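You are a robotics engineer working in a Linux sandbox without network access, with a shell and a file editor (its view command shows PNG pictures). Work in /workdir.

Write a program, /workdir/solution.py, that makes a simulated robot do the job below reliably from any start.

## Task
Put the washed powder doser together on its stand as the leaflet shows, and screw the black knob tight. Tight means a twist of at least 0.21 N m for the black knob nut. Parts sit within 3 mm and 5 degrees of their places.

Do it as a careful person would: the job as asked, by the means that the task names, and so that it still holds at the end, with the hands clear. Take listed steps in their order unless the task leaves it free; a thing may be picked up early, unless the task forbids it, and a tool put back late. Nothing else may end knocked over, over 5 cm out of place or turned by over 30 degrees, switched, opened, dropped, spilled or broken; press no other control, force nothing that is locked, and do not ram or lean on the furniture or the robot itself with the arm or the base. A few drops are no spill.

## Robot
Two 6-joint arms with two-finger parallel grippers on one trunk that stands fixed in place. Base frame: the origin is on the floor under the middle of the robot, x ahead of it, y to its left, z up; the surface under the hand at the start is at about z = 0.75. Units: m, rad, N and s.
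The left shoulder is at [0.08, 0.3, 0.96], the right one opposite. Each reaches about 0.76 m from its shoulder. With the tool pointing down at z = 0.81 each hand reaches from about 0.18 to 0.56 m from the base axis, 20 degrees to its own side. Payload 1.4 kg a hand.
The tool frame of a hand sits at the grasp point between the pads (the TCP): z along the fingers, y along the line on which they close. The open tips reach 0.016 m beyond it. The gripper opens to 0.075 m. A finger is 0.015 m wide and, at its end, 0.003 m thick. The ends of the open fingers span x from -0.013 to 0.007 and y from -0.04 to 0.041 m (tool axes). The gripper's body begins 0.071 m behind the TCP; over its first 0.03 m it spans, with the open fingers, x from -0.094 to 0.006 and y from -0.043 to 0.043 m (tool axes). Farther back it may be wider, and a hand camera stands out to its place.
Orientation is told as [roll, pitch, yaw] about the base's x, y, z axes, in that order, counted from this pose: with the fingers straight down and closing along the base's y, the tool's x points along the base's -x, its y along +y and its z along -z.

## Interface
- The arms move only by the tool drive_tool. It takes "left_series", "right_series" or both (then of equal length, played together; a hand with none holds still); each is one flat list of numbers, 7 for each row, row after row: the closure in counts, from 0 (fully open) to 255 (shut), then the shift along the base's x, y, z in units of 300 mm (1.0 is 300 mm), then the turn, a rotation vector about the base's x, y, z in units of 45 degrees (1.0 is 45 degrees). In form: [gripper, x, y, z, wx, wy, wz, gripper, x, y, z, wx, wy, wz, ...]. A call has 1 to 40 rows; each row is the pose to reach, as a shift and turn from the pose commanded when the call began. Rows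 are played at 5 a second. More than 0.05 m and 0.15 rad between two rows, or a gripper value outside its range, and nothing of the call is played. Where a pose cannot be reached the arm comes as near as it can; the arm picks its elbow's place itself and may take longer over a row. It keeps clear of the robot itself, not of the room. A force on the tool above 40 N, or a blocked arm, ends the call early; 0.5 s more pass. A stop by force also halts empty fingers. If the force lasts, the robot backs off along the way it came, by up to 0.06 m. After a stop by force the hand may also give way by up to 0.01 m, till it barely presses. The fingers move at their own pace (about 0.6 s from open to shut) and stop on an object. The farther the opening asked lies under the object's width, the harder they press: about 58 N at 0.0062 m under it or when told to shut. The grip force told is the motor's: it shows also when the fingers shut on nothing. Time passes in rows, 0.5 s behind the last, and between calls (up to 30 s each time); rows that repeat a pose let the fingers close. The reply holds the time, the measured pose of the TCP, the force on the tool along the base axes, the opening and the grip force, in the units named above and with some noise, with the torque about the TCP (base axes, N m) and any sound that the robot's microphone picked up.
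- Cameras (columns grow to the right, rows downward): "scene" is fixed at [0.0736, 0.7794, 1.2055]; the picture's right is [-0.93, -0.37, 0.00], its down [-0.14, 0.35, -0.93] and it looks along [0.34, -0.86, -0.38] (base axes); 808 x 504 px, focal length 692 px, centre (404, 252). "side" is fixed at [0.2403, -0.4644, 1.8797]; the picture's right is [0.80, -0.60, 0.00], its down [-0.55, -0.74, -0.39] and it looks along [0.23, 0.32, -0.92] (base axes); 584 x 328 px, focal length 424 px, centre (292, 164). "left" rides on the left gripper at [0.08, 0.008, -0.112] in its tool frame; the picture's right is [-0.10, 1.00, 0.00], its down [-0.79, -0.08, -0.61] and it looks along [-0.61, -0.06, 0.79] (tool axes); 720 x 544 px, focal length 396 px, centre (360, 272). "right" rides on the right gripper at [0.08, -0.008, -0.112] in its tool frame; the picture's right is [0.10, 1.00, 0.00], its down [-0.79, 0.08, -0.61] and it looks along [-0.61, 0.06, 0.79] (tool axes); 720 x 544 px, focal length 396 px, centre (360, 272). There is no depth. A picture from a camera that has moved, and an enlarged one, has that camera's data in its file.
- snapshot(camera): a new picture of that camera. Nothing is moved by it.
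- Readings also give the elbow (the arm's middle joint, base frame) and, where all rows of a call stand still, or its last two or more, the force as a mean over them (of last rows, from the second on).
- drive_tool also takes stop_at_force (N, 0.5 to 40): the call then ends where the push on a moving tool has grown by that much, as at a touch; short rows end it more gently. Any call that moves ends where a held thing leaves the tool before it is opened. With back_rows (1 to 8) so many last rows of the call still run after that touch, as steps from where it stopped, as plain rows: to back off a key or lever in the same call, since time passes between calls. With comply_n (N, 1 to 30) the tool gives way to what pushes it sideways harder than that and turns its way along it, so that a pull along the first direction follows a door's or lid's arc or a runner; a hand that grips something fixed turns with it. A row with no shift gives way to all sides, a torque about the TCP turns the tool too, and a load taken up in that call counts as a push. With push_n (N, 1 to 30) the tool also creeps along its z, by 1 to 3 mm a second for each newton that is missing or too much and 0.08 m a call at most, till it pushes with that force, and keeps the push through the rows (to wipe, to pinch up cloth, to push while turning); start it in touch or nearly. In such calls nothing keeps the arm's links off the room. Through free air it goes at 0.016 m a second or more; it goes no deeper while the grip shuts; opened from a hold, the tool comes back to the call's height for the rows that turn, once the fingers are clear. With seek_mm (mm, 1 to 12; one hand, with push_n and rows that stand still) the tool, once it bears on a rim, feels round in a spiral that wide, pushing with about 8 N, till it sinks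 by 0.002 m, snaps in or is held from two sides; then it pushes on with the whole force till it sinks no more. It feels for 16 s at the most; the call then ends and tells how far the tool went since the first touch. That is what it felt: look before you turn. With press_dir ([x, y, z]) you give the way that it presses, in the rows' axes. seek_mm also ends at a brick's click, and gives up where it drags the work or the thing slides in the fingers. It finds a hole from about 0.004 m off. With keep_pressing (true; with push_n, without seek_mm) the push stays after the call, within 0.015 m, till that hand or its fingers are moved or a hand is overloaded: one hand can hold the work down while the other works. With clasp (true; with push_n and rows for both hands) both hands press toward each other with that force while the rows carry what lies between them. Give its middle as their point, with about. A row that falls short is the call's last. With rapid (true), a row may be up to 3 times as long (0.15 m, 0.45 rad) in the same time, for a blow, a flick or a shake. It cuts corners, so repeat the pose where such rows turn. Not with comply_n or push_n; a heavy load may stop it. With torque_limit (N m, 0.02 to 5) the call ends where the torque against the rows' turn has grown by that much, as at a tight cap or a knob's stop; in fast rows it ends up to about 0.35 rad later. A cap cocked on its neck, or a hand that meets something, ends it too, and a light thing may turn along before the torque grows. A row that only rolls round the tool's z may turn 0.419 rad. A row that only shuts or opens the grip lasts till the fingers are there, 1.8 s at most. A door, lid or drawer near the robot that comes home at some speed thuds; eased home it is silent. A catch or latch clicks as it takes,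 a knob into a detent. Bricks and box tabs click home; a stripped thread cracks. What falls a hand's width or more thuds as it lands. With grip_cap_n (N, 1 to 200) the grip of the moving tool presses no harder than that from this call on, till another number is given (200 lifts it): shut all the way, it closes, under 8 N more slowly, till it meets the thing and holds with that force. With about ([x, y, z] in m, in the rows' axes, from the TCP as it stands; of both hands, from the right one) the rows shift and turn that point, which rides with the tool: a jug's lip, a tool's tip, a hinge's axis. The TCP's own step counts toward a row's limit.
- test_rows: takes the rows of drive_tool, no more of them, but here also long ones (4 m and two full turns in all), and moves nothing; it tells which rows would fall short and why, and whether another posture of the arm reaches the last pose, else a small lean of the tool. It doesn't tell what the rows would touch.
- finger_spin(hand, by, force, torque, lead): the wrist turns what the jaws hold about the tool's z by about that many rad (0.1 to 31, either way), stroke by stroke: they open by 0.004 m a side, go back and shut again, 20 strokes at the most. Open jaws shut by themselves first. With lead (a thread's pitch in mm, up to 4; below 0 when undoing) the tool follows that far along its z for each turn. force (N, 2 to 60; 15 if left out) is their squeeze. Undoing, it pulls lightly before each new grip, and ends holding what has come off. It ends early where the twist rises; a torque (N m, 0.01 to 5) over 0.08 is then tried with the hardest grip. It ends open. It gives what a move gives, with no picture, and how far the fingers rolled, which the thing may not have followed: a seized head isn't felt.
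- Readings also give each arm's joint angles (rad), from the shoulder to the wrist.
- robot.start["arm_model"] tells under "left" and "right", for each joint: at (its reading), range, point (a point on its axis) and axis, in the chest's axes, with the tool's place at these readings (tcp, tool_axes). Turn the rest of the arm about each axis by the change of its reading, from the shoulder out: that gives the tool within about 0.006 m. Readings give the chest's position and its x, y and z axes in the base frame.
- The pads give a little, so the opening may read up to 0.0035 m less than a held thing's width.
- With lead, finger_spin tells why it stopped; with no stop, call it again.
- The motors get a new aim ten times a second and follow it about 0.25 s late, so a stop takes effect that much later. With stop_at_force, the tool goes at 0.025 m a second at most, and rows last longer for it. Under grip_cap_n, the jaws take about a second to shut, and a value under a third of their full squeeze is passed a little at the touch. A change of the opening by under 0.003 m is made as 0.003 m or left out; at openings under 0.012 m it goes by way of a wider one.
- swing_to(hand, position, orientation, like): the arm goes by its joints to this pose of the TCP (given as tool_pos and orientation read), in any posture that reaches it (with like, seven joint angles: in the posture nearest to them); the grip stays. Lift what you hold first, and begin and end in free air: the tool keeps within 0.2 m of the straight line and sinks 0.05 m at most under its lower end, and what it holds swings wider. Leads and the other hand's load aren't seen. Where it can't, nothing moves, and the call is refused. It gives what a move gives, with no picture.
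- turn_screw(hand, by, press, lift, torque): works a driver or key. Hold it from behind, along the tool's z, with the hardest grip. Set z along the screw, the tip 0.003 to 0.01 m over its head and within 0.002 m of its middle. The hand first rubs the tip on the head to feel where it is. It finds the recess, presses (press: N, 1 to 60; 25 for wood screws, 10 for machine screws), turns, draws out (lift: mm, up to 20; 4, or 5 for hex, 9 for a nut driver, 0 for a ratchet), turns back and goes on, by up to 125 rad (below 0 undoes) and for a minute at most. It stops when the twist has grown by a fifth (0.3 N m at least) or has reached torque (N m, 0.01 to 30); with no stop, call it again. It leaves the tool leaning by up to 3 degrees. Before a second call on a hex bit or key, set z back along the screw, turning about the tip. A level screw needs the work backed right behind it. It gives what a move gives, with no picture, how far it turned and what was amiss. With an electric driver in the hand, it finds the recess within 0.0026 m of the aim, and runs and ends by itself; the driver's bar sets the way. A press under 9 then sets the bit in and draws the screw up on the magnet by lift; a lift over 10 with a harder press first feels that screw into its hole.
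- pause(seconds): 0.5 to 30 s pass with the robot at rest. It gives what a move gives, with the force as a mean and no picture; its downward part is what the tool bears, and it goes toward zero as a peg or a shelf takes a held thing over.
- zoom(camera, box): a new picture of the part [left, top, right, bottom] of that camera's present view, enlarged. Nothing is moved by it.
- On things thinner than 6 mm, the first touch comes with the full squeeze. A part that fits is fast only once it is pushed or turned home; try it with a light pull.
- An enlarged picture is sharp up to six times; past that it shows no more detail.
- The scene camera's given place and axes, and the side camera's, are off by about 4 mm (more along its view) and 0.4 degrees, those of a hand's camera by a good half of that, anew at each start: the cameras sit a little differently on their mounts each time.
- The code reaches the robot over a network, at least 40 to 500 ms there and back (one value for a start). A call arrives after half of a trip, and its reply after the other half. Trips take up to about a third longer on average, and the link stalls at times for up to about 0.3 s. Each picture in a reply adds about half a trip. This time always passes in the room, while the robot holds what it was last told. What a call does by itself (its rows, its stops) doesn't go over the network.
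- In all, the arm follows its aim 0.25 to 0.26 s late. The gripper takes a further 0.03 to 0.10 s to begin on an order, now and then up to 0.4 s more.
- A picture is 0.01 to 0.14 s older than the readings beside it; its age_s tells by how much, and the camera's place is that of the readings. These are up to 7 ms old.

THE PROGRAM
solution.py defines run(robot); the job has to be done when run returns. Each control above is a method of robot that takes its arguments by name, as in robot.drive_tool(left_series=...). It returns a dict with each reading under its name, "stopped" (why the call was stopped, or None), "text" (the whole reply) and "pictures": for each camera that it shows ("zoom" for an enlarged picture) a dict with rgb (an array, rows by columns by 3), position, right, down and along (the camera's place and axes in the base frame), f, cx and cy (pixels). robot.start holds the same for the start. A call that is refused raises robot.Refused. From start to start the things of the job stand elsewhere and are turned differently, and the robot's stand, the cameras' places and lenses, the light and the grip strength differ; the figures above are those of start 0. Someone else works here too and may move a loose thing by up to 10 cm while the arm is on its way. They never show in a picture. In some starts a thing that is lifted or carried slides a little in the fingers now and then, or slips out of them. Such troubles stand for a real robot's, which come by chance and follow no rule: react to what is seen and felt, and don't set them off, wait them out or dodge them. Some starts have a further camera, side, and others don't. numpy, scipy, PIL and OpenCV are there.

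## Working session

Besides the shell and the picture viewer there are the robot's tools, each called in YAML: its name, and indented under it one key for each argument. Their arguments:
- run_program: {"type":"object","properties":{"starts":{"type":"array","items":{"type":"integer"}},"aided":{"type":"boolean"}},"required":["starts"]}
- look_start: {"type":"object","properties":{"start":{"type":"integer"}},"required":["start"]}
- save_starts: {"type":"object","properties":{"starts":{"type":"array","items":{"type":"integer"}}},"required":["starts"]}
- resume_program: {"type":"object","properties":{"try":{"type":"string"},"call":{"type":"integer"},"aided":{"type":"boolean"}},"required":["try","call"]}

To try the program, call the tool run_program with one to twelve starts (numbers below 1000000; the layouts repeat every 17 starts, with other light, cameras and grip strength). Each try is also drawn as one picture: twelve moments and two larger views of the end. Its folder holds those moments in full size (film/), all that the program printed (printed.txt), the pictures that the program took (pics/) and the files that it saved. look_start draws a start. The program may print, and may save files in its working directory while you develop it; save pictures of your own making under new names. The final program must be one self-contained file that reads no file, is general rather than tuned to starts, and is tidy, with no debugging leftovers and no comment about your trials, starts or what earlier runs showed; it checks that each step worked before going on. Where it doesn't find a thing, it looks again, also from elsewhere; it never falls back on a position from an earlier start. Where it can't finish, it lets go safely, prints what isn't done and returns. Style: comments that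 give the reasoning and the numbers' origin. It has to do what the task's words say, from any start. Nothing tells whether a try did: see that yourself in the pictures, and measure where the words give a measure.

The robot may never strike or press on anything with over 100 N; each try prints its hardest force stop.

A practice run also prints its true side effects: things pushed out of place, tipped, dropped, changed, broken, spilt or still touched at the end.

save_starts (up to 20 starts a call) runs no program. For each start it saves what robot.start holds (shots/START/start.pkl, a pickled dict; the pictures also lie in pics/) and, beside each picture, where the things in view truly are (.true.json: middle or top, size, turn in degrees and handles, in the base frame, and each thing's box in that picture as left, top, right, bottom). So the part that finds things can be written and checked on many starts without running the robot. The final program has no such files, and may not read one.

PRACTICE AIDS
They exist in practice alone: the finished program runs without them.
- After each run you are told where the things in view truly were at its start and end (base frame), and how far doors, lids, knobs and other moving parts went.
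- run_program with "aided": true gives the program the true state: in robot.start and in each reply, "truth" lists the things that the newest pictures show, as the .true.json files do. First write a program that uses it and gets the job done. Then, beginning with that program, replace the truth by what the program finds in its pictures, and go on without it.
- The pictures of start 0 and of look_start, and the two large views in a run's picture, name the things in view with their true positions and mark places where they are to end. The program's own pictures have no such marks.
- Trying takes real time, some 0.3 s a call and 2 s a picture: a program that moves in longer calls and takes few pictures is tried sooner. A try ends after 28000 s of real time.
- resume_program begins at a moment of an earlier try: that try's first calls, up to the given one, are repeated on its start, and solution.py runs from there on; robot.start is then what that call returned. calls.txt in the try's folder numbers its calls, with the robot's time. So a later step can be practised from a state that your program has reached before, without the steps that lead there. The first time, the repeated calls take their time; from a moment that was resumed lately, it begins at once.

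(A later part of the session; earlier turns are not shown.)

```bash
cd /workdir && cat src/4_workplace.py
```

```text
# ------------------------------------------------------------------------------------ workplace

ROOMY = 30 * MM  # gaps beyond this aren't told apart
GOOD_FIT = 0.6   # share of edge points found; a true match has about 0.8, a chance one 0.4
# Points on the left half of the table whose views between them show all of that half.  The first
# two show most of it.
SPOTS = [(0.43, 0.14), (0.45, 0.44), (0.36, 0.3), (0.6, 0.3), (0.6, 0.05), (0.58, 0.58), (0.38, 0.6), (0.36, 0.02)]


def gap(points, bodies, table=True):
    """Least distance of the points from these bodies and from the table."""
    least = min(ROOMY, points[:, 2].min() - TABLE) if table else ROOMY
    for body in bodies:
        near = points[np.linalg.norm(points - body.middle, axis=1) < body.shape.extent + ROOMY]
        if len(near):
            least = min(least, body.shape.clearance(apply(inverse(body.T), near)))
    return least


def gap_between(balls, others):
    distances = np.linalg.norm(balls[0][:, None] - others[0], axis=2)
    return (distances - balls[1][:, None] - others[1]).min()


def viewpoint(arm, point, azimuth, elevation, distance):
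    """A tool pose whose camera has the point 17 degrees off the tool's z, clear of the fingers."""
    R = tool_axes(azimuth, 73 * DEG - elevation)
    eye = point - distance * (heading(azimuth) * np.cos(elevation) - UP * np.sin(elevation))
    return pose(eye - R @ arm.mount[:3, 3], R)


class Workplace:
    """Both arms and all that is known of the table: the stand, the loose parts, the fitted ones."""

    def __init__(self, robot):
        self.arms = [Arm(robot, "left"), Arm(robot, "right")]
        self.stand, self.backdrop = None, None
        self.loose, self.fitted = [], []
        self.sightings = []  # (arm, its angles, its camera's pose in the stand's frame, covariance)

    def other(self, arm):
        return self.arms[arm is self.arms[0]]

    def built(self):
        return [self.stand, *self.fitted] if self.stand else []

    def obstacles(self, but=None):
        return [body for body in (*self.built(), self.backdrop, *self.loose) if body and body is not but]

    def scene(self):
        """All that can hide something in a picture."""
        return self.built() + self.loose

    def hands(self):
        return [Body(hand_shape(round(arm.opening, 3)), Frame(arm.pose)) for arm in self.arms]

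    # Getting about

    def room(self, arm, q, opening):
        """The least gap that the hand and its load leave to anything at these angles."""
        T = arm.pose_at(q)
        points = apply(T, hand_points(round(opening, 3)))
        if arm.load:
            points = np.vstack([points, apply(T @ arm.grasp, arm.load.shape.points)])
        other = self.other(arm)
        return min(gap(points, self.obstacles()), gap_between(arm.balls(q), other.balls(other.q)))

    def rise(self, arm, q, height, back):
        """Angles along a straight lift of the tool to this height, drawn back at least so far."""
        T = arm.pose_at(q)
        for back in np.arange(back, 0.16, 0.02):
            way = UP * max(height - T[2, 3], 0) - back * heading(arm.bearing(T[:3, 3]))
            path = [q]
            for fraction in eased(2 + int(np.linalg.norm(way) / 0.022)):
                if path[-1] is not None:
                    path.append(arm.angles(shifted(T, fraction * way), path[-1], slack=0.045))
            if path[-1] is not None and arm.leeway(path[-1]) > 0:
                return path
        return [q]

    def ways(self, arm, goal):
        """Paths of angles to the goal: the direct one, then higher and higher ones."""
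        yield arm.between(arm.q, goal)
        for height, back in itertools.product(TABLE + np.array([0.1, 0.18, 0.24, 0.3]), (0, 0.06)):
            up, down = self.rise(arm, arm.q, height, back), self.rise(arm, goal, height, back)[::-1]
            for first, last in ((up, [goal]), ([arm.q], down), (up, down)):
                yield first[1:] + arm.between(first[-1], last[0]) + last[1:]
        yield up[1:] + arm.between(up[-1], self.parked(arm)) + arm.between(self.parked(arm), down[0]) + down[1:]

    def route(self, arm, goal):
        """The first of the ways to the goal that keeps 15 mm clear, or else 7 mm; or None."""
        at_ends = min(self.room(arm, q, arm.opening) for q in (arm.q, goal))
        for need in (min(15 * MM, at_ends - 2 * MM), min(7 * MM, at_ends - 4 * MM)):
            for path in self.ways(arm, goal):
                middle = len(path) // 2
                if all(self.room(arm, q, arm.opening) > need for q in path[middle:] + path[:middle]):
                    return path
        return None

    def travel(self, arm, goal):
        """Go to these angles through free air; the other arm makes room if it has to."""
        if goal is None:
            raise Trouble("a pose is out of reach")
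        other = self.other(arm)
        path = self.route(arm, goal) if gap_between(arm.balls(goal), other.balls(other.q)) > 10 * MM else None
        if path is None and not other.load:
            self.clear(other)
            path = self.route(arm, goal)
        if path is None:
            raise Trouble("there is no free way for the %s hand" % arm.name)
        return arm.follow(path) if path else None

    def clear(self, arm):
        """Take an arm out of the way."""
        if np.abs(arm.q - self.parked(arm)).max() > 0.1:
            arm.follow(self.route(arm, self.parked(arm)) or [arm.q])

    def parked(self, arm):
        """Angles that have the hand high up on its own side."""
        return arm.angles(pose([0.33, arm.side * 0.38, 1.02], tool_axes(arm.side * 10 * DEG, 30 * DEG)))

    # Seeing

    def look(self, arm, at=None, width=None):
        """A view from a hand's camera; enlarged, if a point and a width (m) to show are given."""
        box = None
        if at is not None:
            lens, at = arm.lens, apply(inverse(arm.pose @ arm.mount), at)
            half = lens.size / 2 * min(1, lens.scale(at) * width / lens.size[0])
            middle = np.clip(lens.project(at), half, lens.size - half)
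            box = [int(x) for x in (*(middle - half), *(middle + half))]
        return View(arm.picture(box), Frame(arm.pose @ arm.mount), arm, self.hands())

    def face(self, arm, point, azimuth=0.0, elevation=60, distance=0.37):
        """Turn a hand's camera on a point, from lower down where the arm can't reach so high."""
        for lower in range(0, elevation - 12, 3):
            q = arm.angles(viewpoint(arm, point, azimuth, (elevation - lower) * DEG, distance + lower * 4 * MM))
            if q is not None and gap(apply(arm.pose_at(q), hand_points(FULLY_OPEN)), self.obstacles()) > 20 * MM:
                self.travel(arm, q)
                return True
        return False

    def find_fingers(self, arm, views):
        """Correct the camera's place on the hand by where the open fingers show in its pictures."""
        views = [copy.copy(view) for view in views]
        for view in views:
            view.frame, view.hands = Frame(arm.given_mount), []
        fingers = Body(finger_outline(arm.opening), Frame(np.eye(4)))
        slide(views, fingers, (), grid(*[(8 * MM, MM)] * 3), 0.7 * MM)
        fingers.frame.expect(fingers.T, spread(3 * MM, 3 * MM, 1e-4, 1e-4))
        share, _ = fit(views, [fingers], reaches=(4, 3, 2, 2))[fingers]
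        note("fingers", arm.name, fingers.T[:3, 3] * 1000, share)  #dev
        if share > 0.35:
            arm.mount = shifted(arm.given_mount, -fingers.T[:3, 3])

    def sight(self, view):
        """Keep where a view that was fitted to the stand had its camera."""
        self.sightings.append((view.arm, view.q, inverse(self.stand.T) @ view.frame.T, view.frame.posterior))

    def calibrate(self, with_stand=False):
        """Find the joints' offsets that explain all sightings, and at first the stand's place too.

        The joints' zeros are off by about 0.03 rad and have 0.002 rad of play; the cameras are
        turned on their mounts by about 0.3 degrees.  The stand is level and of known height.
        """
        doubt = np.r_[np.tile(np.r_[[0.03] * 6, [0.7 * MM] * 3, [0.3 * DEG] * 3], 2), [1 if with_stand else 1e-9] * 3]
        for _ in range(4 if with_stand else 1):
            normal = np.diag(doubt ** -2)
            pull = -normal @ np.concatenate([x for arm in self.arms for x in (arm.offsets, arm.flange)] + [np.zeros(3)])
            for arm, q, seen, covariance in self.sightings:
                tool, seen = arm.pose_at(q), self.stand.T @ seen
                eye, R, first = seen[:3, 3], tool[:3, :3], 12 * self.arms.index(arm)
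                J = np.zeros((6, 27))
                J[:, first:first + 6] = joints = arm.jacobian(q + arm.offsets, eye)
                J[:3, first + 6:first + 9] = R
                J[:, first + 9:first + 12] = np.c_[cross(R.T, eye - tool[:3, 3]), R.T].T
                J[:2, 24:26] = -np.eye(2)
                J[:, 26] = -np.r_[cross(UP, eye - self.stand.T[:3, 3]), UP]
                weight = np.linalg.inv(2 * covariance + 0.002 ** 2 * joints @ joints.T
                                       + spread(0.4 * MM, 0.4 * MM, 0.001, 0.001))
                miss = step_between(tool @ arm.mount, seen)
                weight /= 1 + (miss @ weight @ miss / 30) * (not with_stand)  # a wrong fit counts little
                normal += J.T @ weight @ J
                pull += J.T @ weight @ miss
            step = np.linalg.solve(normal, pull)
            for arm, change in zip(self.arms, step[:24].reshape(2, 12)):
                arm.offsets, arm.flange = arm.offsets + change[:6], arm.flange + change[6:]
            self.stand.frame.T = nudged(self.stand.T, np.r_[step[24:26], 0, 0, 0, step[26]])

    def sight_stand(self, view):
        """Find the stand in a view from an arm that isn't calibrated yet."""
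        T = find_stand(view)
        note("find_stand", view.arm.name, None if T is None else show(T))  #dev
        if T is None:
            return False
        if not self.stand:
            self.stand = Body(STAND, Frame(upright([*T[:2, 3], TABLE + STAND_HEIGHT], yaw_of(T))))
            self.backdrop = Body(BACKDROP, self.stand.frame)
        view.frame.expect(self.stand.T @ inverse(T) @ view.frame.T, spread(0.01, 0.01, 2 * DEG, 2 * DEG))
        view.hands = [Body(hand_shape(FULLY_OPEN), Frame(view.frame.T @ inverse(view.arm.mount)))]
        fit([view], [self.stand], reaches=(3, 2))
        self.sight(view)
        self.calibrate(with_stand=True)
        return True

    def survey(self):
        """Look the table over with both hands: calibrate the arms and find the loose parts."""
        views = []
        for arm in self.arms:  # straight up first: what lies below is not known yet
            arm.move(shifted(arm.pose, [-0.04, 0, 0.09]), pace=0.03)
            self.travel(arm, self.parked(arm))
        for arm in self.arms:
            own = []
            for azimuth, tilt in ((35, 25), (55, 25), (15, 25), (35, 42)):
                T = pose([0.38, arm.side * 0.16, 1.02], tool_axes(-arm.side * azimuth * DEG, tilt * DEG))
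                self.travel(arm, arm.angles(T))
                own.append(self.look(arm))
                if self.sight_stand(own[-1]):
                    break
            else:
                raise Trouble("the stand was not found")
            # Unlike postures tell the joints' offsets apart.
            middle = apply(self.stand.T, [0, 0, 0.01])
            for turned, elevation, distance in ((25, 28, 0.3), (-20, 30, 0.27), (0, 50, 0.33)):
                if self.face(arm, middle, arm.bearing(middle) + arm.side * turned * DEG, elevation, distance):
                    own.append(self.look(arm))
                    self.sight_stand(own[-1])
            for x, y in SPOTS[:2]:
                if self.face(arm, np.array([x, arm.side * y, TABLE])):
                    own.append(self.look(arm))
            self.find_fingers(arm, own)
            views += own
        self.calibrate(with_stand=True)
        note("stand", show(self.stand.T), [(a.offsets * 1000, a.flange * 1000) for a in self.arms])  #dev
        for view in views:
            tool = view.arm.pose_at(view.q)
            view.frame, view.hands = Frame(tool @ view.arm.mount), [Body(hand_shape(FULLY_OPEN), Frame(tool))]
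        self.take_stock(views)

    def missing(self):
        """The kinds of the parts whose place isn't known."""
        wanted = list(ORDER)
        for body in self.fitted + self.loose + [arm.load for arm in self.arms if arm.load]:
            wanted.remove(body.kind)
        return wanted

    def is_free(self, place, radius):
        """Whether a round thing of this radius could stand here without meeting a known one."""
        return gap(np.array([place + UP * 5 * MM, place + UP * 15 * MM]), [self.stand, *self.loose], table=False) \
            > min(radius - 4 * MM, ROOMY - MM)

    def take_stock(self, views):
        """Look for the missing parts in these views, the large ones first, since their hubs and
        holes could pass for small ones.  Every view that shows a place votes on what is there."""
        places = grid((0.28, 2 * MM), (0.74, 2 * MM), 0) + [0.5, 0, TABLE]
        places = places[apply(inverse(self.stand.T), places)[:, 1] < 0.15]
        for kind in sorted(set(self.missing()), key=lambda kind: -kind.shape.extent):
            found = []
            for view in views:
                near = places[np.linalg.norm(places - view.eye, axis=1) < 0.6]
                for place in ring_places(view, kind, self.scene(), near):
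                    if self.is_free(place, kind.girth) and all(np.linalg.norm(place - b.T[:3, 3]) > 8 * MM for b in found):
                        body, share, _ = match_on_table([view], kind, upright(place), self.scene(), 3 * MM, any_yaw=True)
                        if share > GOOD_FIT + 0.05:
                            found.append(body)
            for votes, body in sorted((self.vote(views, body) for body in found), key=lambda vote: -vote[0]):
                note("vote", kind.name, show(body.T), votes)  #dev
                if votes > 15 and kind in self.missing() and self.is_free(body.T[:3, 3], kind.girth):
                    self.loose.append(body)

    def vote(self, views, body):
        """By how many edge points a part's fits beat a bare pass, and the best of those fits."""
        votes = []
        for view in views:
            if len(visible_edges(view, body, self.scene())[0]) > 40:
                again, share, count = match_on_table([view], body.kind, body.T, self.scene(), 4 * MM, any_yaw=view.shows(view.project(body.middle), 60))
                votes.append((count * (share - GOOD_FIT), again))
        return sum(vote for vote, _ in votes), max(votes, key=lambda vote: vote[0], default=(0, body))[1]

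    def search(self, kind, near=None):
        """Look over the table, from a point outward, till no part is missing.

        Only a part of this kind has to be found; the others are wanted so as to keep clear of them.
        """
        spots = [np.array([x, side * y, TABLE]) for x, y in SPOTS[2:] + SPOTS[:2] for side in (-1, 1)]
        if near is not None:
            spots = sorted(spots + [np.r_[near[:2], TABLE]], key=lambda spot: np.linalg.norm(spot - near))
        views = []
        for spot in spots:
            arm = self.arms[int(spot[1] < 0)]
            if not self.missing():
                return
            if arm.opening < FULLY_OPEN - 2 * MM:
                arm.open(FULLY_OPEN)
            if self.face(arm, spot, arm.bearing(spot) / 2):
                views.append(self.look(arm))
                self.take_stock(views[-2:])
        if not any(part.kind is kind for part in self.loose):
            raise Trouble("the %s was not found" % kind.name)
```

```bash
cd /workdir && sed -n 1,260p src/5_job.py
```

```text
# ------------------------------------------------------------------------------------------ job

GRIP_FORCE = 30        # N; mild enough for the thin hopper; the solid parts get half as much again
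FINGER_ROOM = 7 * MM   # between an open finger and the part
TWIST = 0.38           # N m over the wrist's own friction: the 0.21 asked, and the reading's error

# How to move a part: with which arm, grip, tilt and azimuth, and the pose it is to end in.
Plan = collections.namedtuple("Plan", "cost arm grip tilt azimuth goal")


class Lost(Trouble):
    """A part is not where it was thought to be, on the table or in the fingers."""

    def __init__(self, part, what):
        super().__init__("the %s %s" % (part.kind.name, what))
        self.place = part.T[:3, 3]


def holding(place, grip, azimuth, tilt):
    """The tool's pose that grips an upright part: the fingers' lowest corners astride its axis."""
    R = tool_axes(azimuth, tilt)
    return pose(place + UP * grip[1] - heading(azimuth) * MM - R @ FINGERTIP, R)


def backed(T, fraction=1.0):
    """On the way by which the hand comes to a part and leaves it: from behind and above."""
    return shifted(T, fraction * (UP * 25 * MM - T[:3, 2] * 35 * MM))


def opening_for(grip):
    return round(min(FULLY_OPEN, 2 * (grip[0] + FINGER_ROOM)), 3)


class Job(Workplace):

    # Planning

    def effort(self, arm, place, grip, azimuth, tilt, lift, obstacles):
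        """How awkward it is to hold a part at a place and to lift it; infinite if it can't be done."""
        T = holding(place, grip, azimuth, tilt)
        q, leeway = None, 1.0
        for at in (T, backed(T), shifted(T, UP * lift)):
            q = arm.angles(at, q)
            if q is None:
                return np.inf
            leeway = min(leeway, arm.leeway(q))
        # The fingertips come close to what lies under them by design, so they are let off 6 mm.
        points = hand_points(opening_for(grip))
        clear = min(gap(apply(at, points) + np.outer(points[:, 2] > 0, UP * 6 * MM), obstacles)
                    for at in (T, backed(T, 0.5), backed(T)))
        if clear < 3 * MM:
            return np.inf
        return (max(0, 12 * MM - clear) / (4 * MM)) ** 2 + (max(0, 0.35 - leeway) / 0.2) ** 2 \
            + abs(wrapped(azimuth - arm.bearing(place))) + abs(tilt - 30 * DEG)

    def plan(self, part, start, goal, lift):
        """The best way to take a part from the pose start to the pose goal, or None.

        Far from the shoulder the tool has to be tilted.  The part stays upright only if the tilt
        is the same at both ends, and a keyed part turns by as much as the tool's azimuth does.
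        """
        kind, obstacles, plans = part.kind, self.obstacles(but=part), []
        for arm, grip, tilt in itertools.product(self.arms, kind.grips, np.arange(15, 66, 5) * DEG):
            def efforts(T, rise, azimuths):
                return [self.effort(arm, T[:3, 3], grip, a, tilt, rise, obstacles) for a in azimuths]

            # The hand's reach is longest straight ahead.
            if any(arm.angles(holding(T[:3, 3] + UP * rise, grip, arm.bearing(T[:3, 3]), tilt)) is None
                   for T, rise in ((start, 0.04), (goal, lift))):
                continue
            fan = np.arange(-60, 61, 6 if kind.period else 15) * DEG
            takes = arm.bearing(start[:3, 3]) + fan
            taking = efforts(start, 0.04, takes)
            if kind.period:
                turned = yaw_of(goal) - yaw_of(start)
                for cost, take in zip(taking, takes):
                    put = arm.bearing(goal[:3, 3]) + wrapped(take + turned - arm.bearing(goal[:3, 3]), kind.period)
                    if cost < np.inf:
                        plans.append((cost + efforts(goal, lift, [put])[0], arm, grip, tilt, take, put))
            else:
                puts = arm.bearing(goal[:3, 3]) + fan
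                # The knob is put on from the right, which leaves room for its first turn.
                putting = efforts(goal, lift, puts) + (fan[-1] - fan) * 2.5 * (kind is KNOB)
                plans.append((min(taking) + min(putting), arm, grip, tilt, takes[np.argmin(taking)], puts[np.argmin(putting)]))
        cost, arm, grip, tilt, take, put = min(plans, key=lambda plan: plan[0], default=(np.inf,) * 6)
        if cost == np.inf:
            return None
        return Plan(cost, arm, grip, tilt, take, upright(goal[:3, 3], yaw_of(start) + put - take))

    def seat(self, kind):
        """The next part of this kind as it is to end up.  Cups and top plate go with the wheel."""
        wheel = next((body for body in self.fitted if body.kind is WHEEL), None)
        if kind is CUP:  # from the rear to the front, so that no cup is in the hand's way
            seats = [Body(kind.shape, wheel.frame, pose(np.r_[hole, 0] * MM + kind.seat - WHEEL.seat), kind)
                     for hole in CUP_HOLES]
            seats = [seat for seat in seats if all(np.linalg.norm(seat.middle - b.middle) > 0.02 for b in self.fitted)]
            return max(seats, key=lambda seat: np.linalg.norm(seat.middle - self.arms[1].pivots[0]))
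        if kind is YELLOW:
            return Body(kind.shape, wheel.frame, pose(kind.seat - WHEEL.seat), kind)
        return Body(kind.shape, Frame(self.stand.T @ pose(kind.seat)), kind=kind)

    # Taking a part from the table

    def recheck(self, arm, part, reach):
        """Look at a part again from close by and note where it is now."""
        view = self.look(arm)
        scene = [body for body in self.scene() if body is not part]
        seen, share, count = match_on_table([view], part.kind, part.T, scene, reach, any_yaw=False)
        note("recheck", part.kind.name, show(seen.T), "was", show(part.T), share, count)  #dev
        overlay([view], [seen], scene, "recheck")  #dev
        if share < GOOD_FIT:
            self.loose.remove(part)
            raise Lost(part, "is no longer where it was seen")
        part.frame.T = seen.T

    def pick(self, part, plan):
        arm, yaw = plan.arm, yaw_of(part.T)

        def grasp_pose():
            turned = wrapped(yaw_of(part.T) - yaw, part.kind.period) if part.kind.period else 0
            return holding(part.T[:3, 3], plan.grip, plan.azimuth + turned, plan.tilt)

        arm.open(opening_for(plan.grip))
        self.travel(arm, arm.angles(backed(grasp_pose()), slack=0.045))
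        self.recheck(arm, part, 12 * MM)
        onward = grasp_pose()[:3, 3] - backed(grasp_pose())[:3, 3]
        onward /= np.linalg.norm(onward)
        aside = max(0.8 * MM, (arm.opening - 2 * plan.grip[0]) / 4)  # the hopper leaves 1.5 mm a side
        for _ in range(4):
            arm.arrive(backed(grasp_pose(), 0.6), onward, within=aside, tries=1)
            self.recheck(arm, part, 5 * MM)
            if abs(step_between(arm.pose, backed(grasp_pose(), 0.6))[:3] @ arm.pose[:3, 1]) < aside:
                break
        arm.move(grasp_pose(), touching=True)
        for _ in range(3):
            self.recheck(arm, part, 5 * MM)
            miss = step_between(arm.pose, grasp_pose())[:3]
            note("grasp miss", miss * 1000)  #dev
            if np.linalg.norm(miss[:2]) < 2.5 * MM and abs(miss[2]) < 1.8 * MM:
                break
            arm.arrive(grasp_pose(), onward, tries=1)
        arm.shut(GRIP_FORCE * (1 if part.kind in (HOPPER, KNOB) else 1.5))
        if abs(arm.opening - 2 * plan.grip[0] + 1.5 * MM) > 3.5 * MM:
            arm.open(opening_for(plan.grip))
            self.withdraw(arm)
            self.loose.remove(part)
            raise Lost(part, "was not between the fingers")
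        self.loose.remove(part)
        arm.load, arm.grasp = part, inverse(arm.pose) @ part.T
        arm.grasp[1, 3] = 0  # the fingers have centred it
        arm.width = arm.opening
        arm.move(shifted(arm.pose, UP * 0.035))
        self.check_grip(arm)

    def check_grip(self, arm):
        if arm.opening < arm.width - 4 * MM:
            part, arm.load = arm.load, None
            part.frame.T = arm.pose @ arm.grasp
            raise Lost(part, "slipped out of the fingers")

    def let_go(self, arm):
        arm.relax()
        arm.open(opening_for([arm.opening / 2 + MM]))
        self.withdraw(arm)

    def withdraw(self, arm):
        """Take the open hand off a part, the way it came or, at the end of its reach, any other."""
        T = arm.pose
        for away in (backed(T), shifted(T, UP * 35 * MM), shifted(T, -T[:3, 2] * 40 * MM), backed(T, 0.5)):
            path = arm.straight(away, pace=0.008)
            if path:
                return arm.follow(path)

    def free_places(self, part):
        """Places on the table with room for a part and a hand, those in easy reach of both hands first."""
        places = grid((0.1, 0.033), (0.45, 0.033), 0) + [0.46, 0, TABLE]
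        around = Shape.ring(0, 0, 10 * MM, np.linalg.norm(part.shape.points[:, :2], axis=1).max())[0][::20]
        for place in places[np.argsort(np.linalg.norm(places - [0.46, 0, TABLE], axis=1))]:
            if gap(np.vstack([place + UP * 10 * MM, place + around]), self.obstacles(but=part), table=False) > 18 * MM:
                yield place

    def set_down(self, arm, goal):
        """Stand the held part on the table at this pose.  Returns whether the hand could get there."""
        part, T = arm.load, goal @ inverse(arm.grasp)
        opening = opening_for([arm.opening / 2])
        if any(arm.angles(at) is None or gap(apply(at, hand_points(opening)), self.obstacles()) < 4 * MM
               for at in (T, shifted(T, UP * 30 * MM), backed(T))):
            return False
        self.travel(arm, arm.angles(shifted(T, UP * 30 * MM)))
        self.check_grip(arm)
        arm.move(shifted(T, -UP * 7 * MM), pace=0.006, touching=True)  # the table's height is good to 5 mm
        self.let_go(arm)
        part.frame.T = goal
        self.loose.append(part)
        return True

    def put_away(self, arm):
        """Stand the held part on any free place of the table."""
        arm.move(shifted(arm.pose, UP * 10 * MM), touching=True)
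        azimuth, yaw = yaw_of(arm.pose @ inverse(pose(R=DOWN))), yaw_of(arm.pose @ arm.grasp)
        for place, turned in itertools.product(list(self.free_places(arm.load)), np.array([0, -30, 30]) * DEG):
            if self.set_down(arm, upright(place, yaw + arm.bearing(place) + turned - azimuth)):
                return
        raise Trouble("there is no place to put the %s down" % arm.load.kind.name)

    # Putting a part on the stand

    def attend(self, watcher, part):
        """Bring the free hand's camera to where it sees the held part across the other's view."""
        worker = self.other(watcher)
        part.frame.T = worker.pose @ worker.grasp
        points, hiders = apply(part.T, part.shape.points[::3]), self.scene() + self.hands()
        hiders.pop(len(self.scene()) + self.arms.index(watcher))
        point, best = part.T[:3, 3] - UP * 0.015, (0, None)
        for turned, elevation, distance in itertools.product((-45, -30, -15, 0, 15), (22, 32), (0.28, 0.34, 0.42)):
            azimuth = watcher.bearing(point) + watcher.side * turned * DEG
            T = viewpoint(watcher, point, azimuth, elevation * DEG, distance)
            q = watcher.angles(T)
            if q is not None and self.room(watcher, q, FULLY_OPEN) > 25 * MM:
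                across = abs(heading(azimuth) @ worker.pose[:3, 1])
                merit = unhidden(points, apply(T, watcher.mount[:3, 3]), hiders).mean() * (0.3 + across) \
                    * (1 + elevation / 100 - distance) * (1.1 if np.abs(q - watcher.q).max() < 0.25 else 1)
                best = max(best, (merit, q), key=lambda choice: choice[0])
        if best[1] is None:
            raise Trouble("there is no place from which to watch the stand")
        if watcher.opening < FULLY_OPEN - 2 * MM:
            watcher.open(FULLY_OPEN)
        self.travel(watcher, best[1])

    def measure(self, part, arms, doubt, otherwise=()):
        """Fit a part at the stand, with the cameras, to the stand and to what is on it already.

        doubt is the covariance of its present pose; if it isn't there, it is looked for round the
        poses in otherwise.  Returns the share of its edges found.
        """
        middle = (apply(self.stand.T, [0, 0, 0.015]) + part.middle) / 2
        views = [self.look(arm) if arm.load else self.look(arm, middle, 0.27) for arm in arms]
        built, scene = [body for body in self.built() if body is not part], self.scene() + [part]
        for view in views:
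            register(view, built, scene)
        for wheel in built:
            if wheel.kind is WHEEL:  # nothing keeps it from turning
                wheel.frame.expect(wheel.T, spread(1e-6, 1e-6, 1e-6, 1 * DEG))
        expected = part.T  #dev

        def settle():
            slide(views, part, scene, grid(*[(6 * MM, MM)] * 3), 0.7 * MM)
            part.frame.expect(part.T, doubt)
            return fit(views, [part, *built], scene, reaches=(5, 4, 3, 2, 2, 2))

        shares = settle()
        if shares[part][0] < GOOD_FIT + 0.1 and otherwise:
            first, found = shares, part.T
            slide(views, part, scene, grid(*[(14 * MM, 2 * MM)] * 3), 1.5 * MM, otherwise)
            shares = settle()
            note("wide", first[part][0], shares[part][0], show(part.T))  #dev
            if shares[part][0] < first[part][0]:
                shares, part.frame.T = first, found
        for body in [part, *built]:
            body.frame.covariance = None
```

```bash
cd /workdir && sed -n 260,500p src/5_job.py; cat dev/hooks.py dev/lg.sh dev/off.py dev/util.py
```

```text
            body.frame.covariance = None
        note("measure", part.kind.name, show(inverse(self.stand.T) @ part.T), "sd", np.sqrt(np.diag(part.frame.posterior)) * 1000,  #dev
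             "moved", step_between(expected, part.T) * 1000, [(round(float(s), 2), int(n)) for s, n in shares.values()], [step_between(v.frame.prior, v.frame.T) * 1000 for v in views])  #dev
        overlay(views, [part, *built], scene, "measure")  #dev
        if shares[self.stand][0] > GOOD_FIT:
            for view in views:
                self.sight(view)
        return shares[part][0]

    def watch(self, arm):
        """Find by both cameras where the held part is, and so how it sits in the fingers.

        Between two flat pads it can slide, and swivel about the line on which they close.
        """
        self.check_grip(arm)
        part, pads = arm.load, pose([0, 0, 10 * MM])
        part.frame.T = arm.pose @ arm.grasp
        swivelled = [arm.pose @ pads @ pose(R=turn([0, angle, 0])) @ inverse(pads) @ arm.grasp
                     for angle in np.arange(-35, 36, 5) * DEG]
        doubt = spread(3 * MM, 3 * MM, 3 * DEG, 3 * DEG if part.kind.period else 1e-4)
        if self.measure(part, self.arms, doubt, swivelled) < GOOD_FIT - 0.1:
            raise Trouble("the %s can't be made out in the fingers" % part.kind.name)
        arm.grasp = inverse(arm.pose) @ part.T

    def put_on(self, arm, seat):
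        """Line the held part up over its seat and let it down."""
        part, kind = arm.load, arm.load.kind

        def above(height):
            return shifted(seat.T, UP * height) @ inverse(arm.grasp)

        def height():
            return (arm.pose @ arm.grasp)[2, 3] - seat.T[2, 3]

        self.travel(arm, arm.angles(above(kind.entry + 22 * MM), slack=0.03))
        self.check_grip(arm)
        self.attend(self.other(arm), part)
        arm.arrive(above(kind.entry + 8 * MM), within=2 * MM, tries=2)
        for attempt in range(10):
            self.watch(arm)
            miss = step_between(part.T, seat.T)
            aside = np.linalg.norm(miss[:2]) + 0.5 * kind.key * abs(miss[5])
            note("lined up?", miss * 1000, "aside", aside * 1000, "gap", (height() - kind.entry) * 1000)  #dev
            if aside < (1.2 + 0.15 * attempt) * MM and lean_of(part.T) < (1.2 + 0.2 * attempt) * DEG:
                # The fingertips may land on the stand before the part does; it slides the rest.
                floor = max(0, -gap(apply(above(0), hand_points(round(arm.opening, 3))), self.built()))
                if self.lower(arm, lambda: height() - floor) and (kind is not KNOB or self.start_thread(arm, seat)):
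                    return
                arm.move(shifted(arm.pose, UP * max(kind.entry + 8 * MM - height(), 0)), touching=True)
                self.watch(arm)
            if np.linalg.norm(miss[:2]) > 6 * MM or lean_of(part.T) > 4 * DEG:  # it has shifted in the fingers
                if any(arm.angles(above(up), arm.q, slack=0.03) is None for up in (0, kind.entry + 15 * MM)) or gap(
                        apply(above(8 * MM), hand_points(round(arm.opening, 3))), self.obstacles()) < 0:
                    raise Trouble("the %s sits too crooked in the fingers" % kind.name)
                arm.move(shifted(arm.pose, UP * 10 * MM))
                arm.move(above(kind.entry + 15 * MM))
            arm.arrive(above(kind.entry + 5 * MM), tries=2)
        raise Trouble("the %s would not go in" % kind.name)

    def lower(self, arm, height):
        """Let the held part down onto its seat.  Returns whether it got there.

        On a rim a hard push would only swivel it in the fingers.  Once it has entered, it may
        take 8 N to overcome the friction of the fit.
        """
        entry = arm.load.kind.entry
        wanted = entry - 5.5 * MM
        while True:
            before = height()  #dev
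            arm.move(shifted(arm.pose, UP * (wanted - height())), pace=0.005, touching=True)
            self.check_grip(arm)
            note("lowered", before * 1000, wanted * 1000, height() * 1000)  #dev
            stalled_at = height()
            for depth in (7 * MM, 14 * MM, 24 * MM):
                if height() < max(wanted + 2.5 * MM, stalled_at - 3 * MM, 1.5 * MM):
                    break
                if depth > 7 * MM and height() > entry - 1.5 * MM:
                    return False
                arm.wiggle(depth, 4 * MM)
                self.check_grip(arm)
                note("wiggled", depth * 1000, stalled_at * 1000, height() * 1000)  #dev
            if height() < 2 * MM:
                return True
            if height() > max(wanted + 2.5 * MM, stalled_at - 3 * MM) or wanted < 0:
                return False
            wanted = height() - 12 * MM if height() > 17 * MM else -3 * MM

    # The knob

    def sweep(self, arm, tilt):
        """The longest clockwise run of azimuths in which the open hand can be at the knob."""
        top, grip = self.stand.T @ pose(KNOB.seat), KNOB.grips[0]
        obstacles = [body for body in self.obstacles() if body.kind is not KNOB]
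        points = hand_points(opening_for(grip))

        def possible(azimuth):
            high, low = (holding(top[:3, 3] - UP * down, grip, azimuth, tilt) for down in (-5 * MM, THREAD))
            q = arm.angles(high, slack=-0.08)
            return q is not None and gap(apply(low, points) + np.outer(points[:, 2] > 0, UP * 4 * MM), obstacles) > 7 * MM

        azimuths = arm.bearing(top[:3, 3]) + np.arange(80, -81, -4) * DEG
        return max((list(run) for ok, run in itertools.groupby(azimuths, possible) if ok), key=len, default=[])

    def swing(self, arm, T, angle, touching):
        """Carry the tool from the pose T round the knob's post, counterclockwise by the angle."""
        post, path = self.stand.T @ pose(KNOB.seat), [arm.q]
        for turned in np.linspace(0, angle, 2 + int(abs(angle) / 0.13))[1:]:
            path.append(arm.angles(post @ upright((0, 0, 0), turned) @ inverse(post) @ T, path[-1], slack=0.045))
            if path[-1] is None:
                raise Trouble("the hand can't go round the knob")
        arm.follow(path[1:], touching)

    def start_thread(self, arm, seat):
        """Give the held knob its first turn, pressing lightly.  Returns whether it sits square."""
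        self.clear(self.other(arm))
        T = arm.pose
        azimuth, tilt = np.arctan2(T[1, 2], T[0, 2]), np.arccos(-T[2, 2])
        self.swing(arm, shifted(T, -UP * 3 * MM), min([azimuth, *self.sweep(arm, tilt)]) - azimuth, touching=True)
        self.check_grip(arm)
        knob = Body(KNOB.shape, Frame(seat.T), kind=KNOB)
        share = self.measure(knob, [arm], spread(2 * MM, 3 * MM, 2 * DEG, 1e-4))
        if share > GOOD_FIT and knob.T[2, 3] < seat.T[2, 3] + 1.5 * MM and lean_of(knob.T) < 3 * DEG:
            return True
        arm.move(shifted(arm.pose, UP * 15 * MM), touching=True)
        arm.move(shifted(T, UP * 15 * MM))
        self.attend(self.other(arm), arm.load)
        return False

    def tighten(self):
        """Screw the knob down, stroke by stroke.

        Out there the fingers can't point straight down, so the wrist can't spin the knob;
        instead the tilted hand swings round the post, lets go, and swings back.
        """
        knob, grip = self.fitted[-1], KNOB.grips[0]
        post = apply(self.stand.T, KNOB.seat - UP * THREAD)
        arm, tilt, azimuths = max(((arm, tilt, self.sweep(arm, tilt)) for arm in self.arms for tilt in np.arange(40, 66, 5) * DEG),
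                                  key=lambda choice: min(len(choice[2]), 26))
        if len(azimuths) < 6:
            raise Trouble("no hand has room to turn the knob")
        stroke = min(azimuths[0] - azimuths[-1], 85 * DEG)
        first = (azimuths[0] + azimuths[-1] + stroke) / 2
        advance = LEAD * stroke / (2 * np.pi)
        note("TIGHTEN", arm.name, tilt / DEG, first / DEG, stroke / DEG)  #dev

        def at(turned, height):
            return holding(post + UP * height, grip, first - turned, tilt)

        self.clear(self.other(arm))
        arm.open(opening_for(grip))
        self.travel(arm, arm.angles(backed(at(stroke / 2, THREAD), 0.7), slack=0.045))
        arm.move(at(stroke / 2, THREAD))
        self.swing(arm, at(stroke / 2, THREAD), stroke / 2, touching=False)
        left, frictions = THREAD, []
        for count in range(int(2 * THREAD / advance)):
            if count % 5 == 0 or left < 3 * advance:
                knob.frame.T = upright(post + UP * left)
                if self.measure(knob, [arm], spread(1 * MM, 3 * MM, 1 * DEG, 1e-4)) < GOOD_FIT - 0.1:
                    self.withdraw(arm)
                    raise Lost(self.fitted.pop(), "is not on its post")
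                note("LEFT", left * 1000, (knob.T[2, 3] - post[2]) * 1000)  #dev
                left = knob.T[2, 3] - post[2]
            # While the knob runs free the grip is light, so that it would slip before it strips.
            # Then the twist is read every 8 degrees, in which it grows by about 0.15 N m.
            free = left > advance + 0.25 * MM
            arm.shut(GRIP_FORCE if free else 1.5 * GRIP_FORCE)
            steps = np.linspace(0, stroke, 2 if free else 2 + int(stroke / (8 * DEG)))
            for before, after in zip(steps, steps[1:]):
                self.swing(arm, at(before, left - 1.5 * MM), before - after, touching=True)
                if free or not frictions:
                    frictions.append(arm.torque[2])
                elif arm.torque[2] - np.median(frictions) > TWIST:
                    note("TIGHT", arm.torque[2], np.median(frictions))  #dev
                    return self.let_go(arm)
            left -= advance
            arm.open(opening_for(grip))
            self.swing(arm, at(stroke, max(left, 0)), stroke, touching=False)
        self.withdraw(arm)
        raise Trouble("the knob did not come tight")

    # The whole job

    def rearrange(self, part, seat):
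        """Move a part that can't go to its seat in one grasp to a place from where it can."""
        kind = part.kind
        for place in list(self.free_places(part))[:24:4]:
            for yaw in np.arange(0, kind.period or DEG, 30 * DEG):
                if self.plan(part, upright(place, yaw), seat.T, kind.entry + 24 * MM):
                    plan = self.plan(part, part.T, upright(place, yaw), 0.04)
                    if plan:
                        self.pick(part, plan)
                        return self.set_down(plan.arm, plan.goal) or self.put_away(plan.arm)
        raise Trouble("no hand can bring the %s to the stand" % kind.name)

    def assemble(self, kind):
        """Put one part in its place and see that it is there.  False if it took a step on the way."""
        seat = self.seat(kind)
        options = [(self.plan(part, part.T, seat.T, kind.entry + 24 * MM), part) for part in self.loose if part.kind is kind]
        plan, part = min((o for o in options if o[0]), key=lambda o: o[0].cost, default=(None, None))
        if plan is None:
            self.rearrange(options[0][1], seat)
            return False
        note("PLAN", kind.name, plan.cost, plan.arm.name, plan.grip * 1000, plan.tilt / DEG, plan.azimuth / DEG, show(plan.goal))  #dev
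        seat.offset = inverse(seat.frame.T) @ plan.goal
        self.pick(part, plan)
        self.put_on(plan.arm, seat)
        self.let_go(plan.arm)
        part.frame.T = seat.T
        if kind is not KNOB:
            share = self.measure(part, self.arms, spread(2 * MM, 3 * MM, 2 * DEG, 3 * DEG if kind.period else 1e-4))
            miss = step_between(seat.T, part.T)
            note("SEATED", kind.name, miss * 1000, share)  #dev
            if share < GOOD_FIT - 0.1 or np.linalg.norm(miss[:3]) > 2.2 * MM or lean_of(part.T) > 3 * DEG:
                raise Trouble("the %s is not seated" % kind.name)
        if kind is WHEEL:
            seat = Body(kind.shape, Frame(upright(seat.T[:3, 3], yaw_of(part.T))), kind=kind)
        self.fitted.append(seat)
        self.calibrate()
        return True

    def step(self, kind):
        """One step of the leaflet.  A part that has been moved or has slipped is looked for anew;
        one that won't go on is put down and taken afresh."""
        for attempt in range(8):
            try:
                try:
                    if self.assemble(kind):
                        return self.tighten() if kind is KNOB else None
                except Trouble as trouble:
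                    note("TROUBLE", trouble)  #dev
                    holders = [arm for arm in self.arms if arm.load]
                    if not holders:
                        raise
                    self.put_away(holders[0])
            except Lost as lost:
                note("LOST", lost, lost.place * 1000)  #dev
                self.search(kind, lost.place)
        raise Trouble("the %s could not be put on in eight tries" % kind.name)
# ---- development hooks
import pickle, time, os
np.set_printoptions(suppress=True, precision=1, linewidth=220, floatmode="fixed")
LOGF = open("log.txt", "a") if not os.environ.get("OFFLINE") else None
CALLS = [0]
T0 = time.time()
def note(*a):
    s = "[%d %.0fs] " % (CALLS[0], time.time() - T0) + " ".join(("%.2f" % x if isinstance(x, float) else str(x)) for x in a)
    if LOGF: LOGF.write(s + "\n"); LOGF.flush()
    else: print(s)
def note_call(arm, reply, n):
    t = reply["text"]
    extra = [l for l in t.split("\n") if any(w in l.lower() for w in ("sound", "reach", "stop", "thud", "click", "crack", "slip", "left the"))]
    T = arm.pose
    note("  drive", arm.name, n, "t=%.0f" % reply.get("clock", -1), T[:3, 3] * 1000, "w=%.1f" % (arm.opening * 1000), "lead", (arm.command - arm.q) * 1000,
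         "F", np.array(reply[arm.name + "_ft_force"]), "Mz %.2f" % arm.torque[2], reply["stopped"] or "", " | ".join(extra)[:300])
def show(T): return "%s yaw %.1f lean %.1f" % (T[:3, 3] * 1000, yaw_of(T) / DEG, lean_of(T) / DEG)
def overlay(views, bodies, scene, tag):
    ims = []
    for view in views:
        im = cv2.resize(np.ascontiguousarray(view.rgb[..., ::-1]), None, fx=1.5, fy=1.5, interpolation=cv2.INTER_CUBIC)
        for k, b in enumerate(bodies):
            p, _ = visible_edges(view, b, list(bodies) + [s for s in scene if s not in bodies])
            for u in view.project(apply(b.T, p)):
                cv2.circle(im, tuple(int(x) for x in ((u + .5) * 1.5 - .5) * 16), 14, (0, 0, 255) if b.kind else (0, 255, 0), -1, cv2.LINE_AA, 4)
        ims.append(cv2.resize(im[::-1, ::-1], (int(im.shape[1] * 816 / im.shape[0]), 816)))
    cv2.imwrite("ov_%03d_%s.jpg" % (CALLS[0], tag.replace(" ", "_")), np.hstack(ims))
class Counted:
    def __init__(self, robot):
        self.r = robot; self.start = robot.start; self.Refused = robot.Refused; self.replies = []
    def __getattr__(self, name):
        f = getattr(self.r, name)
        def call(**k):
            CALLS[0] += 1
            r = f(**k)
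            if "truth" in r and name in ("snapshot", "zoom") and TRUTH:
                note("    truth", "; ".join("%s %d,%d,%d y%d t%d" % (t["name"].split()[-1] if "plate" not in t["name"] else t["name"].split()[0], *(round(x * 1000) for x in t["centre"]), t["yaw"], t["tilt"]) for t in r["truth"] if "leaf" not in t["name"]))
            return r
        return call
    def __reduce__(self): return (int, ())
TRUTH = False
#!/bin/bash
# lg.sh run start [from] [to] [width]
grep -v "  drive\|    truth" /workdir/runs/$1_start$2/log.txt | awk -v a=${3:-0} -v b=${4:-9999} '{n=substr($1,2)+0; if(n>=a&&n<=b)print}' | sed -E 's/ sd \[[^]]*\]//; s/arrive (left|right) \[[^]]*\]/arrive/' | cut -c1-${5:-170}
import os, glob
os.environ["OFFLINE"] = "1"
for _f in sorted(glob.glob("/workdir/src/*.py")) + ["/workdir/dev/hooks.py"]:
    exec(compile(open(_f).read(), _f, "exec"))
class Fake:
    Refused = RuntimeError
    def __init__(s, n): s.start = pickle.load(open(f"/workdir/shots/{n}/start.pkl", "rb"))
import json
from PIL import Image
class R: Refused=RuntimeError; start=None
def pic(path):
    p=json.load(open(path+'.json')); p['rgb']=np.array(Image.open(path+'.png').convert('RGB')); return p
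def view_of(job,path,arm=None,opening=None):
    p=pic(path); arm=arm or job.arms['right' in path]
    T=camera_pose(p)@inverse(arm.given_mount)
    q=arm.unchain(T,arm.q)
    if q is None or arm.leeway(q)<-.3: q=arm.unchain(T,arm.angles(T,slack=1))
    arm.q=q
    if opening: arm.opening=opening
    return View(p,Frame(arm.pose@arm.mount),arm,job.hands())
```

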